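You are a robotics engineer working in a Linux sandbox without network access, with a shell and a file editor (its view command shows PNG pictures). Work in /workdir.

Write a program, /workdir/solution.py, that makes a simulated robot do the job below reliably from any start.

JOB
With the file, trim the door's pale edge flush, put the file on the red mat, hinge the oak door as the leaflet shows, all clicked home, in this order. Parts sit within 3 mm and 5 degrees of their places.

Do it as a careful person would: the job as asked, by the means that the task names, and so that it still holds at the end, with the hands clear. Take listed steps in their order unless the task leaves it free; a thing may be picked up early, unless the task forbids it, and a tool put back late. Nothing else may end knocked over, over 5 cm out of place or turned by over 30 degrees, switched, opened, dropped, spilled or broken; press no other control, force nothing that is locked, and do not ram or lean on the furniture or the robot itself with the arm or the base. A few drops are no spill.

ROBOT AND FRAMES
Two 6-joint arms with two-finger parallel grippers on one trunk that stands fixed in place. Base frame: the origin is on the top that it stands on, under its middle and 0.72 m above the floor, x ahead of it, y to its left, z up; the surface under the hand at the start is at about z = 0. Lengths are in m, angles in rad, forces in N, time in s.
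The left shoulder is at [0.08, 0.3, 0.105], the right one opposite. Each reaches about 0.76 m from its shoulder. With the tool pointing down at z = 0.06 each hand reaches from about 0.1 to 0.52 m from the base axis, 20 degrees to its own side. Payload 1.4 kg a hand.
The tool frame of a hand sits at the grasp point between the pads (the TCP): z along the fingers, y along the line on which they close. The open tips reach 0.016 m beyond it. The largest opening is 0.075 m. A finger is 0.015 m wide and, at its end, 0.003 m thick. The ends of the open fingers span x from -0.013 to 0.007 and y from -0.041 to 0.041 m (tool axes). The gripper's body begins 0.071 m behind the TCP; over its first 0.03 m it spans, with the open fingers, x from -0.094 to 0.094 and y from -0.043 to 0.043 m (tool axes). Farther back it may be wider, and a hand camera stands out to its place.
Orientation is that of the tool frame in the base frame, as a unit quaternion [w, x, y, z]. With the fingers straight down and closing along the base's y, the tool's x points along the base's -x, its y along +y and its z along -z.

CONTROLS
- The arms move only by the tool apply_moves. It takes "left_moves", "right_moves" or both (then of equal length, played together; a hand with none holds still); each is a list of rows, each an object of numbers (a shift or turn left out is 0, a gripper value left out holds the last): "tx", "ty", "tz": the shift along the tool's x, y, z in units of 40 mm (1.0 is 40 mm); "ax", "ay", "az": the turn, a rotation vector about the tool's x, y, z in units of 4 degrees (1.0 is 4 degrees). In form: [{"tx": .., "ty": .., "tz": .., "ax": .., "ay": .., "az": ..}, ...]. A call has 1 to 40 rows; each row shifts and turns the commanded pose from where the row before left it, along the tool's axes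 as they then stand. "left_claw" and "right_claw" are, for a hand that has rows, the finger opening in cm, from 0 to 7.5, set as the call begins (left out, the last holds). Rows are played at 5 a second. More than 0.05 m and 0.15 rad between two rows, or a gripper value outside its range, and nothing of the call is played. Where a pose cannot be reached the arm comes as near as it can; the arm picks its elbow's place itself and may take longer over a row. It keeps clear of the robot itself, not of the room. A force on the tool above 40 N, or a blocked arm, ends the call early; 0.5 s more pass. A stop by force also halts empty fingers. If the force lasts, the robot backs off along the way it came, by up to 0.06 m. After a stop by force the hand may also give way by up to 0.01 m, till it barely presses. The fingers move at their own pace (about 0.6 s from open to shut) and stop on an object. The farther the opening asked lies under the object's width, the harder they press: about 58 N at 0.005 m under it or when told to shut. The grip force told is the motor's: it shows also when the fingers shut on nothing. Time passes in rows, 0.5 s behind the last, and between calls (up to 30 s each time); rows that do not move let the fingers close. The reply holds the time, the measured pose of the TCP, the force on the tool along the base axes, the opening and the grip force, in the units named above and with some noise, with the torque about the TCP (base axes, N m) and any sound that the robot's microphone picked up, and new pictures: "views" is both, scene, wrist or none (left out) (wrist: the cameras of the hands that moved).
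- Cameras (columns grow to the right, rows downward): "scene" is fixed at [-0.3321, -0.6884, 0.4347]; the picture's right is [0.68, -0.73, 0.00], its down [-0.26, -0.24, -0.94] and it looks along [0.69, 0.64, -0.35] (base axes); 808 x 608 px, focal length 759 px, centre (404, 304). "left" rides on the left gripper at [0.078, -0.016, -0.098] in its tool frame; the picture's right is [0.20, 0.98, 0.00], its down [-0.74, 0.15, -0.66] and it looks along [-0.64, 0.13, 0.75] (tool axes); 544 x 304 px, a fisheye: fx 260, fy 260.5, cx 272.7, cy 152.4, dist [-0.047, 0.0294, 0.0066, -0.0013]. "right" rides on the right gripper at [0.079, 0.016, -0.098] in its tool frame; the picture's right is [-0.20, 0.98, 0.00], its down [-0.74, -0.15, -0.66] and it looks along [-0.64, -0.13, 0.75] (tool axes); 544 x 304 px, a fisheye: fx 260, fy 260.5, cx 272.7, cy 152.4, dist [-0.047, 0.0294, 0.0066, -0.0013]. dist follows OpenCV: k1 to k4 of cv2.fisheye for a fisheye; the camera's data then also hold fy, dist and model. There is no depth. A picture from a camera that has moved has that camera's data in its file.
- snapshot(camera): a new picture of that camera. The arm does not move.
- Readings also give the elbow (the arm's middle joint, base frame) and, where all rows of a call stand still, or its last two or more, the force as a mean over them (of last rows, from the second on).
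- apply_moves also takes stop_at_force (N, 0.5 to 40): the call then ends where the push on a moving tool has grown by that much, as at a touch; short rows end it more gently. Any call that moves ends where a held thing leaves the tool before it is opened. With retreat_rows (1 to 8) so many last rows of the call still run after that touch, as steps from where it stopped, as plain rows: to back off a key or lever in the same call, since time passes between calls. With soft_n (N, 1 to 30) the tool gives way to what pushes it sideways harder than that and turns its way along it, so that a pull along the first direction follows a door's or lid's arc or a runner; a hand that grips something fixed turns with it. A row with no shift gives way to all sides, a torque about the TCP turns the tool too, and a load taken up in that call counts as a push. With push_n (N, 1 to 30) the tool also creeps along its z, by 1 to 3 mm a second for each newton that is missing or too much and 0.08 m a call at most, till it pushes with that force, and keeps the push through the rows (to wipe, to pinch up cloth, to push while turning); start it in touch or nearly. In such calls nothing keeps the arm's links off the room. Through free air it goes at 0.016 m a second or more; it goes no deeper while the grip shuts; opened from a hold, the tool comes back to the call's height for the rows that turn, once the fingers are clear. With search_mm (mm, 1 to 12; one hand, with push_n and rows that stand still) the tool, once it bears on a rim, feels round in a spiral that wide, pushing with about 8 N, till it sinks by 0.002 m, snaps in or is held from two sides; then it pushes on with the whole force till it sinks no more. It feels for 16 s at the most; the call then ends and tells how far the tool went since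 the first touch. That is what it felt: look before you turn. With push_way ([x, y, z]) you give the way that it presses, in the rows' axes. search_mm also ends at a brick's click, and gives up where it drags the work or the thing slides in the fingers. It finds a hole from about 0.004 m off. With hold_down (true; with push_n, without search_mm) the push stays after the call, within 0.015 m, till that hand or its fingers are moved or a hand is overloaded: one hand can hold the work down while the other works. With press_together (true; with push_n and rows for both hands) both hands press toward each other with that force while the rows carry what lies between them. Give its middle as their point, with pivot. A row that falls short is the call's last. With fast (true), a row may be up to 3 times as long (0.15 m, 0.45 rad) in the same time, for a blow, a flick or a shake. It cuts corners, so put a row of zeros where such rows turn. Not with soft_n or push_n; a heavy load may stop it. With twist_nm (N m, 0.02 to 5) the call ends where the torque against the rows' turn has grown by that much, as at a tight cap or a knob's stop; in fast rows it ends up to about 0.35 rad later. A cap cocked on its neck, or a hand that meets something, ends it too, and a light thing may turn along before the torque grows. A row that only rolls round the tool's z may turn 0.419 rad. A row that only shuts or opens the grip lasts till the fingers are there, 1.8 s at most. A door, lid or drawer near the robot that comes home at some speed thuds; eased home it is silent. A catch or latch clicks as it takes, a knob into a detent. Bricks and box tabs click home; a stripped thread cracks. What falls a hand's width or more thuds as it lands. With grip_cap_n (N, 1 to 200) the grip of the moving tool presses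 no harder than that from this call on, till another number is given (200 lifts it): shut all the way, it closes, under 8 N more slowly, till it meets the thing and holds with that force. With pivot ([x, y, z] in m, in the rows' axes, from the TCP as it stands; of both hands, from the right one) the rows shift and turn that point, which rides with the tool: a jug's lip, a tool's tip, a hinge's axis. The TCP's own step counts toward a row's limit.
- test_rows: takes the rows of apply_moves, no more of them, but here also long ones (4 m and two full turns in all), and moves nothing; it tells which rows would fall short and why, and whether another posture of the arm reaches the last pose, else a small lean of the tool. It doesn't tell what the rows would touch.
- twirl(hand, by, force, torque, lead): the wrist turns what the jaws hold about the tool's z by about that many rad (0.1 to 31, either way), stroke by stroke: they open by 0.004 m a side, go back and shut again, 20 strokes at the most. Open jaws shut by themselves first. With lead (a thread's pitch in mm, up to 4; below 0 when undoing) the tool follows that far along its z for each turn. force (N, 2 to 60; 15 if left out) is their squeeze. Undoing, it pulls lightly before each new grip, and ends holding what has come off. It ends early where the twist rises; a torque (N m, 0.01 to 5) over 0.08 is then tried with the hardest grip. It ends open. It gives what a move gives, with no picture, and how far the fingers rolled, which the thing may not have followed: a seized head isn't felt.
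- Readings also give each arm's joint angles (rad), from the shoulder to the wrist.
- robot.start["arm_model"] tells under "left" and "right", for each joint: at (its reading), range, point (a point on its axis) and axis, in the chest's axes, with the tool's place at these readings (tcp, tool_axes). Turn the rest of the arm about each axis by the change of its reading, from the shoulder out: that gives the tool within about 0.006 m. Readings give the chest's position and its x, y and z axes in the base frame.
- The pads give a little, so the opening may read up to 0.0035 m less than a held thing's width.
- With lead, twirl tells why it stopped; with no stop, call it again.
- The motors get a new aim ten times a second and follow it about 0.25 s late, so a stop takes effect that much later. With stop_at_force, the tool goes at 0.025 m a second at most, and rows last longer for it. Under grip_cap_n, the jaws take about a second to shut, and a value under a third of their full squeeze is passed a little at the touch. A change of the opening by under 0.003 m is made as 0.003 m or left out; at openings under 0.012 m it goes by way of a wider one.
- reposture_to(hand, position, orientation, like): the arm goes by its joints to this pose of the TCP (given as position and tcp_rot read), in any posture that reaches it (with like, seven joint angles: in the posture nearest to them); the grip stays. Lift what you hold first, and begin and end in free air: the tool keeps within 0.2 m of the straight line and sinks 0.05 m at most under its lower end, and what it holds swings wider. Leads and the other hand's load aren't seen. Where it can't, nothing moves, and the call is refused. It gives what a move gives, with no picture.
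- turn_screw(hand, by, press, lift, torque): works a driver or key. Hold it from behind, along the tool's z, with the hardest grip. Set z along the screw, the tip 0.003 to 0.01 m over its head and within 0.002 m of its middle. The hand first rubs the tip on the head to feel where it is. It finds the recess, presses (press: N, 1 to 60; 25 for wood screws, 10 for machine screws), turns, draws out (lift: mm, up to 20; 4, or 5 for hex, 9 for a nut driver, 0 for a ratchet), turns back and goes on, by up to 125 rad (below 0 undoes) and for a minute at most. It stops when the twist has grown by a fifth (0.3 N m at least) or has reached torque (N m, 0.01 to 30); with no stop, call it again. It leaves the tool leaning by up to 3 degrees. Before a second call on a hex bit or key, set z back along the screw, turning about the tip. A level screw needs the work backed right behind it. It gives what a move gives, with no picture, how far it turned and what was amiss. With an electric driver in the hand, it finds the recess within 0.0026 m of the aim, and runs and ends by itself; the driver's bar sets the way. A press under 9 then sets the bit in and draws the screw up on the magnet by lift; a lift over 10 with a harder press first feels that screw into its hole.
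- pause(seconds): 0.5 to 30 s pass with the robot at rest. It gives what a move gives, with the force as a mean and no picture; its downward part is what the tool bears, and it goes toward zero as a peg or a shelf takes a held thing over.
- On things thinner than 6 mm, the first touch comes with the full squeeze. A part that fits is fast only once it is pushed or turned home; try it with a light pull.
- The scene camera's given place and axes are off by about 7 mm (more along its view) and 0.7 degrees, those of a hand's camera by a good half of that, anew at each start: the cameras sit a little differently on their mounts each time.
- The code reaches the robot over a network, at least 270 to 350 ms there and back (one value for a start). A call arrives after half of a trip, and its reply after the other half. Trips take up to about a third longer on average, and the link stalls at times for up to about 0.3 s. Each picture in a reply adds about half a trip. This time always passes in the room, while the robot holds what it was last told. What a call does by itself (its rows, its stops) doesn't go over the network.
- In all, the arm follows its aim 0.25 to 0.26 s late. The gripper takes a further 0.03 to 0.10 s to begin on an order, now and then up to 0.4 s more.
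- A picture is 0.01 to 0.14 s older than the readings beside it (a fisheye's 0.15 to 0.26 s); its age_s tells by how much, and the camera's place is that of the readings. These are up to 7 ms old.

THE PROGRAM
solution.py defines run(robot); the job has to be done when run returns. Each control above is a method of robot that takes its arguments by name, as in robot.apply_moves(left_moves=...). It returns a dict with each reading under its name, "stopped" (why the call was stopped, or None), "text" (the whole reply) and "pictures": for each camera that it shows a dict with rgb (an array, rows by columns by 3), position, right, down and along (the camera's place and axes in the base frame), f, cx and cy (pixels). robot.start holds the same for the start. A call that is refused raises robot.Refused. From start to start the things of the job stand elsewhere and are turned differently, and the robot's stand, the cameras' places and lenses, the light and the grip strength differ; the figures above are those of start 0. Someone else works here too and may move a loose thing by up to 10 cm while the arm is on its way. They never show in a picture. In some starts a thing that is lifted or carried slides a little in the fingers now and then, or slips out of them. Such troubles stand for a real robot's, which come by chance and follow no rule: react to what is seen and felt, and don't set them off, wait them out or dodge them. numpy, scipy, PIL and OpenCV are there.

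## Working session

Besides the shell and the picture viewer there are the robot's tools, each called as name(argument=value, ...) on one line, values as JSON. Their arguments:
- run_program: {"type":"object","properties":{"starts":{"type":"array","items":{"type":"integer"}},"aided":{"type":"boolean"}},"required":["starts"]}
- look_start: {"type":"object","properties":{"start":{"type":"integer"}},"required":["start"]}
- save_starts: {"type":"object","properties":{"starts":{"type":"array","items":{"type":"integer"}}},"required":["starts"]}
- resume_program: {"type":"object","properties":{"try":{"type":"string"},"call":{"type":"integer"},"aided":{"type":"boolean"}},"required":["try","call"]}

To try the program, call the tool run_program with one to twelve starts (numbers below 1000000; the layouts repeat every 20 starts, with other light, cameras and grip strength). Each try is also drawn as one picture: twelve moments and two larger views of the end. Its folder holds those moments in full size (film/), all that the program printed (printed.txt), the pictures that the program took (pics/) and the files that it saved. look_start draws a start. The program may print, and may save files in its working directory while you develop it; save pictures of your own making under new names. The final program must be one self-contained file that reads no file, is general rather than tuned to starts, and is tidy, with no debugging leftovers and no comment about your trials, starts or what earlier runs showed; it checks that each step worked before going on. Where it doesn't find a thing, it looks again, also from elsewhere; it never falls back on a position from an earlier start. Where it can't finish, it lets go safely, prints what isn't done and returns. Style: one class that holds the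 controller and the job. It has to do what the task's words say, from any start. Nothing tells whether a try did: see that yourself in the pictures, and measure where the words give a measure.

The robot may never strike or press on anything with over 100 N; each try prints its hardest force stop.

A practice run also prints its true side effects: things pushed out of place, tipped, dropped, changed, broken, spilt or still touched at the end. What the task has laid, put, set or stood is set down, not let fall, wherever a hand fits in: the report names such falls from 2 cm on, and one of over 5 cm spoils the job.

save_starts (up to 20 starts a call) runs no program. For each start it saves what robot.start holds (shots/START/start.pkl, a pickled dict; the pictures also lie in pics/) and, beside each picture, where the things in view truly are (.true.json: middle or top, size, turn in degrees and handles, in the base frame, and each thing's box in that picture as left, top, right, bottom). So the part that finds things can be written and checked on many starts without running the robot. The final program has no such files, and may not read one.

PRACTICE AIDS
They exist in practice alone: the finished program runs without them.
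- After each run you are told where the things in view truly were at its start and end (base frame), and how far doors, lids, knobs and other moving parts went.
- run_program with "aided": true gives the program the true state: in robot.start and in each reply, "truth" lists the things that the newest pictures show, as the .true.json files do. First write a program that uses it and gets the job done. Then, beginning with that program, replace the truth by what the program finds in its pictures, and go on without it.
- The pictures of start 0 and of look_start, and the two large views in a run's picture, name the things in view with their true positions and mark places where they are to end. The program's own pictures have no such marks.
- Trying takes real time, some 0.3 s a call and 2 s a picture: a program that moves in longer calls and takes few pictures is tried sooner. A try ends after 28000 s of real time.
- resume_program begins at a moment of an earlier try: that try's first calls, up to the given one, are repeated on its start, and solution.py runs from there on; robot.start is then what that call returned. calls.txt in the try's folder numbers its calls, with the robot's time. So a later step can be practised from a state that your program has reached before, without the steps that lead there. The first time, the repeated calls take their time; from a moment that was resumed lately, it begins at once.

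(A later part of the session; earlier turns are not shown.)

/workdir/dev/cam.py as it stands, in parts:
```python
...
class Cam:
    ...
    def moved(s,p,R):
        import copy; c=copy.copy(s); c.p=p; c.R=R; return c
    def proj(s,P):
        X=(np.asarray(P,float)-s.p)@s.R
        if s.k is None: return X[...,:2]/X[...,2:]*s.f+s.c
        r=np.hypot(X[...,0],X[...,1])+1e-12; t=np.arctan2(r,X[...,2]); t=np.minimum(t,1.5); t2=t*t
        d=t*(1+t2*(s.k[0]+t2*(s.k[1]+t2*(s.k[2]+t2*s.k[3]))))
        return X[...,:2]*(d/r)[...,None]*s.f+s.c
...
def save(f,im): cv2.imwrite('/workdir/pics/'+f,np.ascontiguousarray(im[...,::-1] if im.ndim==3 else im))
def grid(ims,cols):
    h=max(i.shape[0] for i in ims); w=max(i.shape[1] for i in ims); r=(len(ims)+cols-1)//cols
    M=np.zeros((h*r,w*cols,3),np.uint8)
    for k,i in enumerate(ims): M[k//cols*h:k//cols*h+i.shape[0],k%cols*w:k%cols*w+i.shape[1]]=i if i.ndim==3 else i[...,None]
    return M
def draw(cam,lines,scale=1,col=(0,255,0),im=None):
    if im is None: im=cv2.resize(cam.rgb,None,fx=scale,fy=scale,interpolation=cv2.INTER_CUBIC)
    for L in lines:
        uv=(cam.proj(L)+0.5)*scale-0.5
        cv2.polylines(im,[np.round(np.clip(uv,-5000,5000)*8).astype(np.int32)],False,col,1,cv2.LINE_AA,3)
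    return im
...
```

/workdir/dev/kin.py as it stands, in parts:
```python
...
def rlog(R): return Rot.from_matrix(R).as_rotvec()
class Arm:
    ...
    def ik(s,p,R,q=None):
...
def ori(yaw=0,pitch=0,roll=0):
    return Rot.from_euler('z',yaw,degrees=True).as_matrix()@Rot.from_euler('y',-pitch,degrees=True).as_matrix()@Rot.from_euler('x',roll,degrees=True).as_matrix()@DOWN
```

View /workdir/pics/a.png

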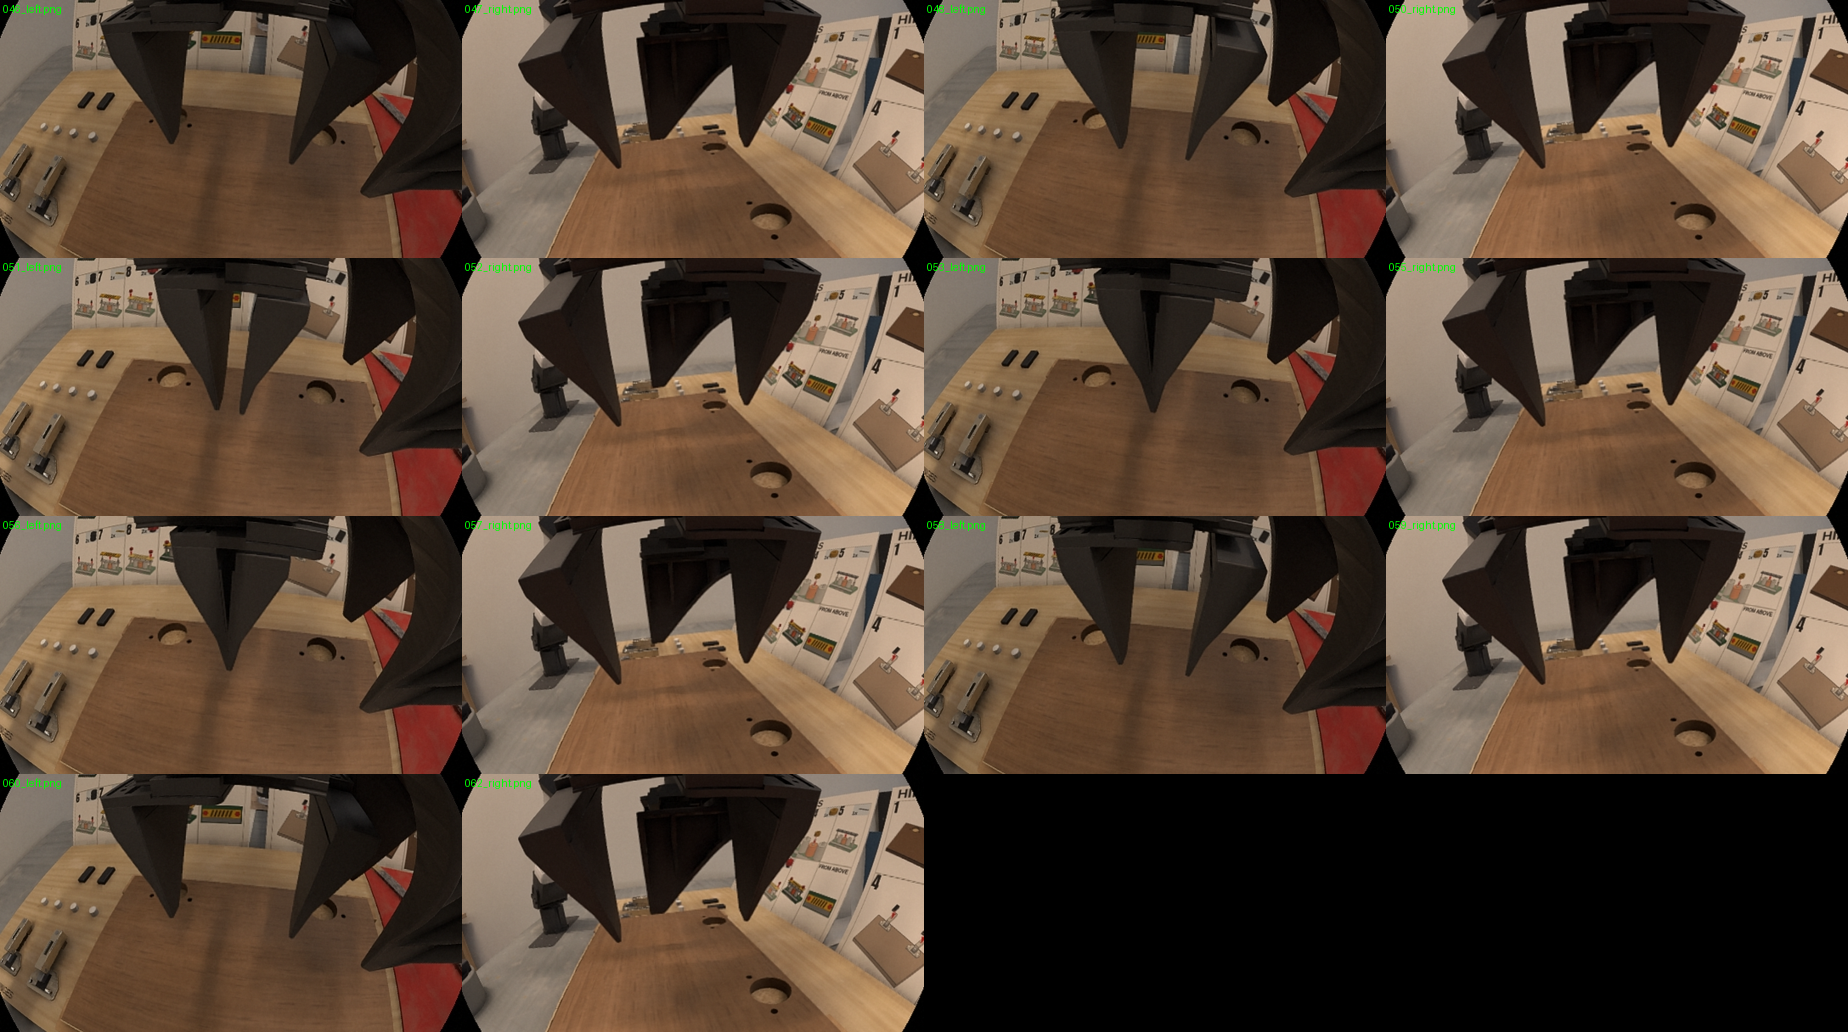

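```bash
cd /workdir/dev; python3 -c "
from trk0 import *
L=pickle.load(open('../runs/006_start26/log.pkl','rb'))
for i in (1,27,29,33,42): print(i,[l[:260] for l in L[i]['text'].split('\n') if not l.startswith(('left_','right_','chest','time'))], L[i]['stopped'])
st=pickle.load(open('../shots/0/start.pkl','rb'))
def toolcam(o,h):
    c=Cam(o['pictures'][h]); R=qR(o[h+'_tcp_rot']); return c.moved(R.T@(c.p-o[h+'_position']),R.T@c.R)
for h in('left','right'):
    A=[toolcam(pickle.load(open(f'../shots/{s}/start.pkl','rb')),h) for s in list(range(20))+[20,24,25,30,35,40,44]]
    print(h,np.mean([a.p for a in A],0).round(4),np.std([a.p for a in A],0).round(4),np.degrees(np.std([rlog(a.R@A[0].R.T) for a in A],0)).round(2),np.mean([a.R for a in A],0).T.round(4))
ims=[]
for i in (34,36,38,40):
    c=toolcam(L[i],'left'); w=L[i]['left_grip_width']/2
    im=cv2.resize((255*(c.rgb/255.)**0.7).astype(np.uint8),None,fx=4,fy=4,interpolation=cv2.INTER_CUBIC)
    if i==34: draw(c,[np.array([[.007,s*w,0],[.007,s*w,.016],[.007,s*(w+.003),.016],[-.008,s*(w+.003),.016],[-.008,s*w,.016],[.007,s*w,.016]]) for s in(1,-1)],4,im=im)
    ims.append(im[4*95:4*200,4*170:4*380][::-1,::-1])
for i in (35,41):
    c=Cam(L[i]['pictures']['right']); ims.append(cv2.resize((255*(c.rgb/255.)**0.55).astype(np.uint8),None,fx=4,fy=4,interpolation=cv2.INTER_CUBIC)[4*130:4*235,4*170:4*380][::-1,::-1])
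save('a.png',grid(ims,2))
"
```

```text
1 ['left hand out of reach, approached as far as the arm can: row 8 (row 8: joint 4 at its end (1 is at the shoulder); short by 0.009 m and 0.017 rad)', "left joints allow a turn about the tool's z of: [2.269, -1.92]"] None
27 ['left hand out of reach, approached as far as the arm can: row 1 (row 1: joint 4 at its end (1 is at the shoulder); short by 0.015 m and 0.0 rad)', "left joints allow a turn about the tool's z of: [2.269, -1.92]"] None
29 ["left joints allow a turn about the tool's z of: [2.269, -1.92]"] None
33 ['left hand out of reach, approached as far as the arm can: row 5 (row 5: the arm would meet the other arm; short by 0.005 m and 0.035 rad)', "left joints allow a turn about the tool's z of: [0.0, -1.222]"] None
42 ['left hand out of reach, approached as far as the arm can: row 1 (row 1: the arm would meet the other arm; short by 0.0 m and 0.122 rad)', "left joints allow a turn about the tool's z of: [0.0, -1.222]"] None
left [ 0.0786 -0.0164 -0.097 ] [0.0002 0.0002 0.0002] [0.09 0.05 0.06] [[ 2.026e-01  9.792e-01 -3.000e-04]
 [-7.385e-01  1.526e-01 -6.567e-01]
 [-6.430e-01  1.333e-01  7.541e-01]]
right [ 0.0786  0.0163 -0.0986] [0.0003 0.0004 0.0002] [0.05 0.07 0.06] [[-2.025e-01  9.793e-01  1.000e-04]
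 [-7.383e-01 -1.526e-01 -6.570e-01]
 [-6.433e-01 -1.331e-01  7.539e-01]]
```

View /workdir/pics/a.png

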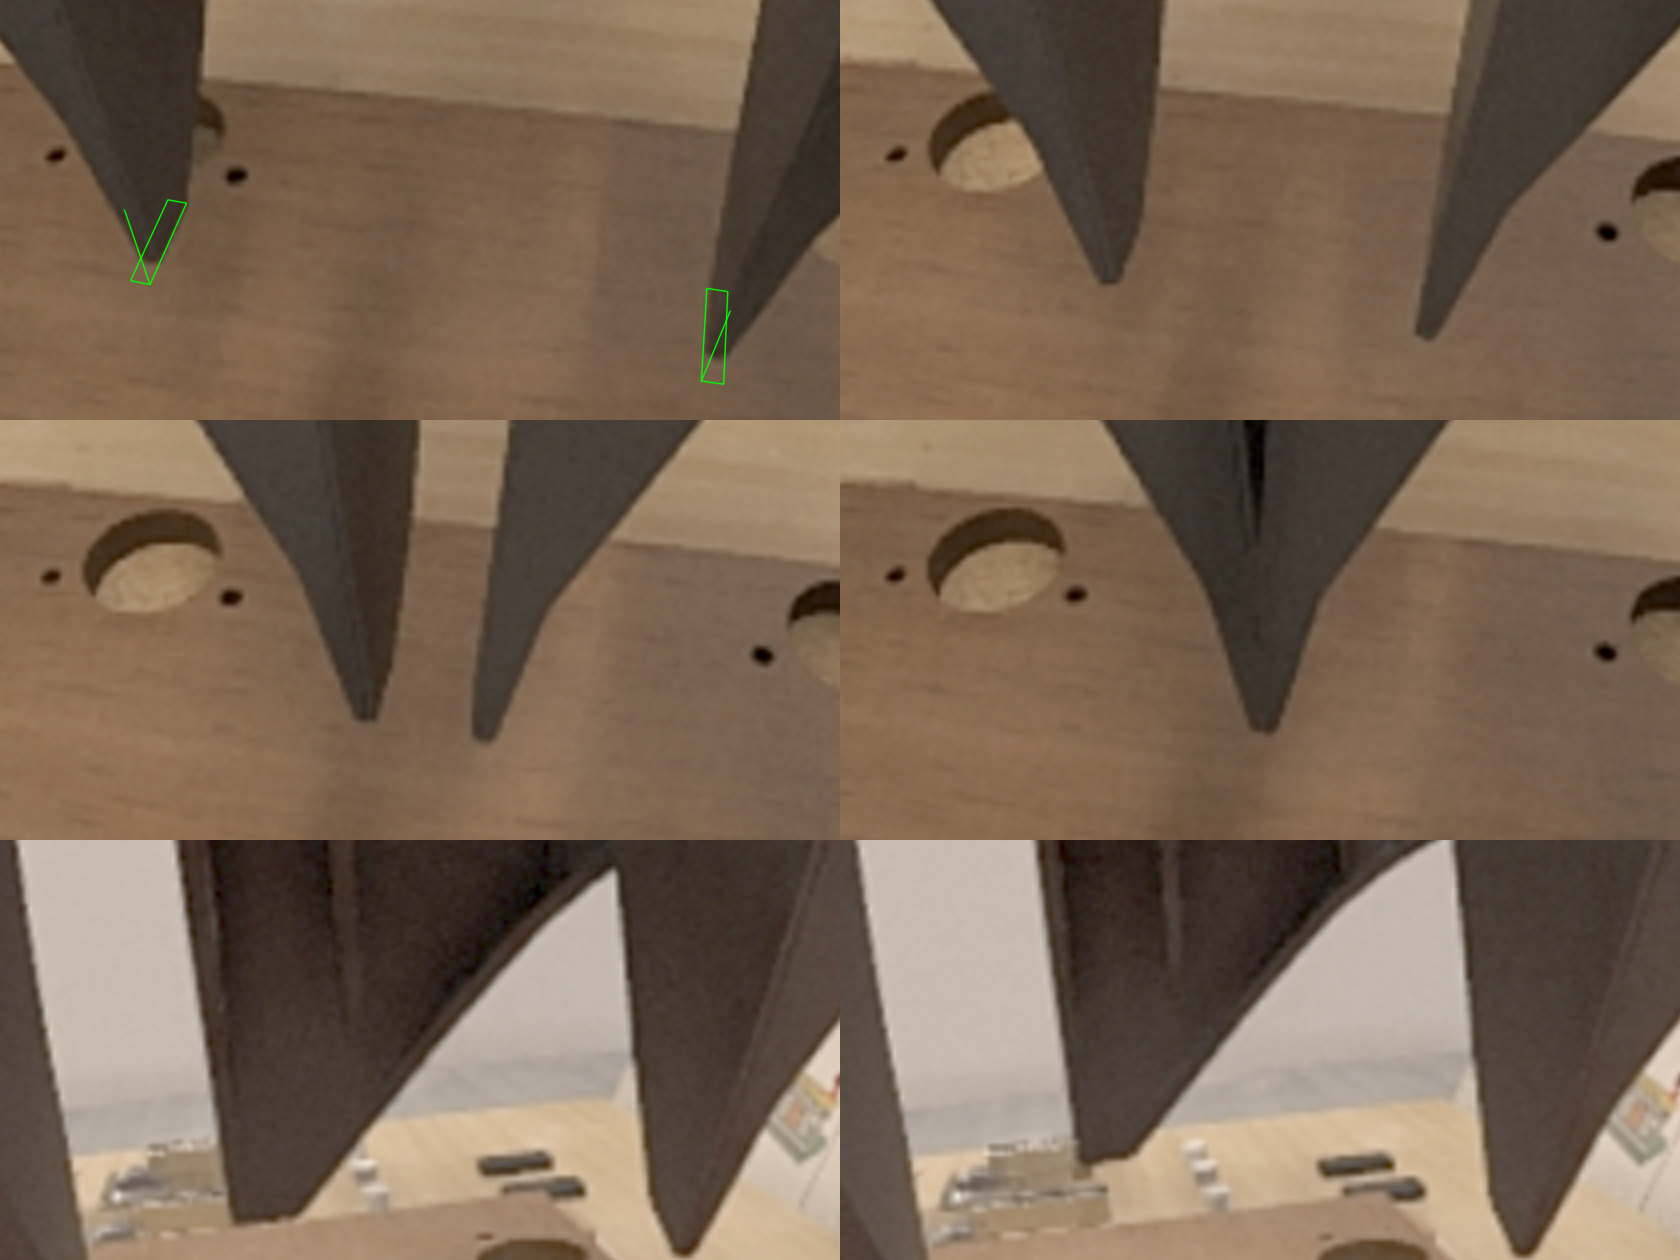

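```bash
cd /workdir/dev; cat > t4.py <<'EOF'
from trk0 import *
from scipy.optimize import least_squares
np.set_printoptions(linewidth=200,suppress=True,precision=2)
def toolcam(o,h):
    c=Cam(o['pictures'][h]); R=qR(o[h+'_tcp_rot']); return c.moved(R.T@(c.p-o[h+'_position']),R.T@c.R)
def tip(c,guess):
    u0,v0=np.round(guess).astype(int); S=4; r=24
    g=cv2.resize(c.rgb[v0-r:v0+r,u0-r:u0+r].astype(np.float32),None,fx=S,fy=S,interpolation=cv2.INTER_CUBIC)
    fc=np.median(g[-12:,:][g[-12:,:,0]<np.percentile(g[-12:,:,0],25)],0); bg=np.median(g[:30].reshape(-1,3),0)
    a=(g-fc)@(bg-fc)/((bg-fc)**2).sum()
    if np.linalg.norm(bg-fc)<45: return None
    n,l,st,_=cv2.connectedComponentsWithStats((a<0.5).astype(np.uint8)); k=1+st[1:,4].argmax()
    v,u=np.nonzero(l==k); m=v<v.min()+5
    if v.min()<8: return None
    return np.array([u[m].mean(),v.min()-.5+.5])/S+0.5/S-0.5+[u0-r,v0-r]
def tri(c,uvs,ys):
    f=lambda x:np.concatenate([c.proj([x[0],x[1]+y,x[2]])-uv for uv,y in zip(uvs,ys)])
    r=least_squares(f,[.005,0,.016]); return r.x,r.fun
if __name__=='__main__':
  for h in('left','right'):
    X=[]
    for s in list(range(20))+[20,24,25,30,35,40,44]:
        o=pickle.load(open(f'../shots/{s}/start.pkl','rb')); c=toolcam(o,h)
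        ys=[.039,-.039]; uv=[tip(c,c.proj([.004,y,.016])) for y in ys]
        if any(u is None for u in uv): continue
        x,r=tri(c,uv,ys)
        if abs(r).max()<1: X.append(x*1e3)
    print(h,len(X),np.mean(X,0),np.median(X,0),np.std(X,0))
  L=pickle.load(open('../runs/006_start26/log.pkl','rb'))
  for i in (34,36,38):
    c=toolcam(L[i],'left'); w=L[i]['left_grip_width']/2+.0015
    ys=[w,-w]; uv=[tip(c,c.proj([.004,y,.016])) for y in ys]; print(w,uv)
    if i<38: x,r=tri(c,uv,ys); print(x*1e3,r)
    if i==34: x0=x
    print('  pred',[c.proj(x0+[0,y,0]) for y in ys])
  c=toolcam(L[40],'left'); print(L[40]['left_grip_width'],tip(c,c.proj([.004,0,.016])),c.proj(x0))
EOF
python3 t4.py
```

```text
left 15 [ 6.34 -0.06 15.68] [ 7.15 -0.13 16.29] [3.51 2.44 2.56]
right 20 [ 5.47 -0.29 14.76] [ 5.62 -0.97 14.93] [2.73 2.83 3.57]
0.039 [array([341.41, 133.62]), array([199.82, 109.88])]
[ 3.48 -0.58 15.75] [-0.05  0.27  0.04 -0.25]
  pred [array([341.36, 133.89]), array([199.86, 109.62])]
0.02145 [array([312.35, 128.12]), array([232.35, 114.38])]
[ 4.29 -0.6  14.88] [-0.02  0.08  0.01 -0.08]
  pred [array([311.73, 128.46]), array([232.43, 114.68])]
0.00795 [array([287.84, 123.88]), array([258.31, 118.62])]
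  pred [array([288.05, 124.12]), array([258.39, 119.03])]
0.0 [273.15 120.88] [272.95 121.2 ]
```

```bash
cd /workdir/dev
cat > t5.py <<'EOF'
from kin import *
np.set_printoptions(linewidth=200,suppress=True,precision=2)
st=pickle.load(open('../shots/0/start.pkl','rb'))
def margin(a,p,R):
    q,e=a.ik(np.array(p),R); 
    if e>5e-4: return -e*1000
    m=np.minimum(q-a.rng[:,0],a.rng[:,1]-q); m[2]-=0.25
    return np.degrees(m.min())
a=Arm(st,'left')
for name,x,z in(('hinge',.43,.07),('cover',.445,.085)):
  for y in (0.0,-.005,-.055,-.065,-.105,-.115,-.155):
    print(name,y,np.array([margin(a,[x,y,z],ori(0,p)) for p in (0,10,15,20,25,30,35)]),np.array([margin(a,[x,y,z+.03],ori(0,p)) for p in (0,10,15,20,25,30,35)]))
for y in (0,-.03,-.08,-.09,-.13,-.14,-.18):
    yaw=np.degrees(np.arctan2(y-.3,.327))
    print('pin',y,np.array([margin(a,[.387,y,.07],ori(yaw,p)) for p in (0,10,15,20,25,30,35)]),np.array([margin(a,[.387,y,.10],ori(yaw,p)) for p in (0,10,15,20,25,30,35)]))
EOF
python3 t5.py
```

```text
hinge 0.0 [-19.52   8.24  17.54  25.52  32.95  40.07  47.12] [-48.9  -31.66   8.95  18.03  25.95  33.4   40.6 ]
hinge -0.005 [-23.79   6.82  16.57  24.71  32.24  39.39  46.47] [-50.28 -37.47   7.61  17.09  25.15  32.69  39.93]
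hinge -0.055 [-41.18 -16.38 -12.38  12.63  22.74  31.01  38.66] [-55.43 -27.13 -15.    -3.71  13.53  23.41  31.71]
hinge -0.065 [-43.5  -21.06 -18.63   6.73  19.91  28.83  36.74] [-56.41 -31.   -20.02 -19.71   8.71  20.69  29.58]
hinge -0.105 [-56.89 -42.71 -28.09 -19.13 -11.52   6.01  25.57] [-64.85 -48.42 -41.78 -27.27 -18.06  -9.64   9.95]
hinge -0.115 [-61.42 -47.76 -32.61 -25.24 -17.2   -4.01  17.24] [-68.28 -53.67 -47.27 -31.58 -24.06 -15.84  -2.86]
hinge -0.155 [-83.35 -68.64 -58.36 -53.29 -41.78 -28.76 -21.63] [-86.79 -77.87 -68.09 -57.16 -52.01 -40.29 -27.19]
cover 0.0 [-45.99 -26.96   9.59  19.49  27.87  35.67  43.17] [-62.32 -19.47 -25.93  10.41  20.15  28.53  36.41]
cover -0.005 [-46.9  -39.62   7.93  18.48  27.04  34.94  42.49] [-62.53 -22.9  -35.52   8.96  19.17  27.72  35.69]
cover -0.055 [-52.51 -28.47 -17.72  -5.78  14.61  25.3   34.01] [-64.62 -38.55 -27.46 -17.55  -3.98  15.74  26.27]
cover -0.065 [-54.22 -32.58 -25.2  -13.42   4.71  22.43  31.81] [-65.74 -41.33 -31.52 -24.28 -10.83   8.48  23.51]
cover -0.105 [-66.07 -52.46 -44.98 -30.08 -23.89 -11.56   6.98] [-74.66 -57.14 -51.32 -44.41 -29.37 -22.7   -9.65]
cover -0.115 [-70.28 -58.28 -50.1  -36.56 -29.69 -17.43  -3.64] [-78.05 -62.22 -57.14 -49.55 -35.93 -28.49 -16.06]
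cover -0.155 [-91.15 -84.05 -71.23 -64.5  -53.44 -41.97 -28.84] [-95.79 -85.89 -83.01 -70.76 -63.33 -52.17 -40.45]
pin 0 [-20.06  19.42  28.44  36.97  45.28  53.49  59.27] [-82.34  11.84  21.48  30.28  38.71  46.96  55.14]
pin -0.03 [-64.19  14.33  24.7   34.09  42.94  51.57  60.13] [-31.54   5.02  17.18  27.13  36.31  45.06  53.64]
pin -0.08 [-62.67 -23.28  13.81  26.8   37.35  47.06  56.37] [-50.9  -44.47  -2.44  18.44  30.23  40.4   49.92]
pin -0.09 [-60.29 -29.37   8.75  24.65  35.88  45.91  55.42] [-53.89 -40.62 -16.92  15.45  28.52  39.16  48.95]
pin -0.13 [-61.52 -32.5  -22.49  -3.64  25.42  39.98  50.73] [-70.02 -41.09 -27.42 -16.07   8.81  32.12  43.97]
pin -0.14 [-63.68 -38.24 -28.56 -12.06  17.59  36.11  48.53] [-75.2  -45.41 -33.63 -21.92  -3.01  26.38  41.48]
pin -0.18 [-87.14 -68.07 -53.53 -34.66 -19.95  -0.59  29.79] [-99.71 -71.48 -63.65 -46.18 -27.57 -11.93  18.07]
```

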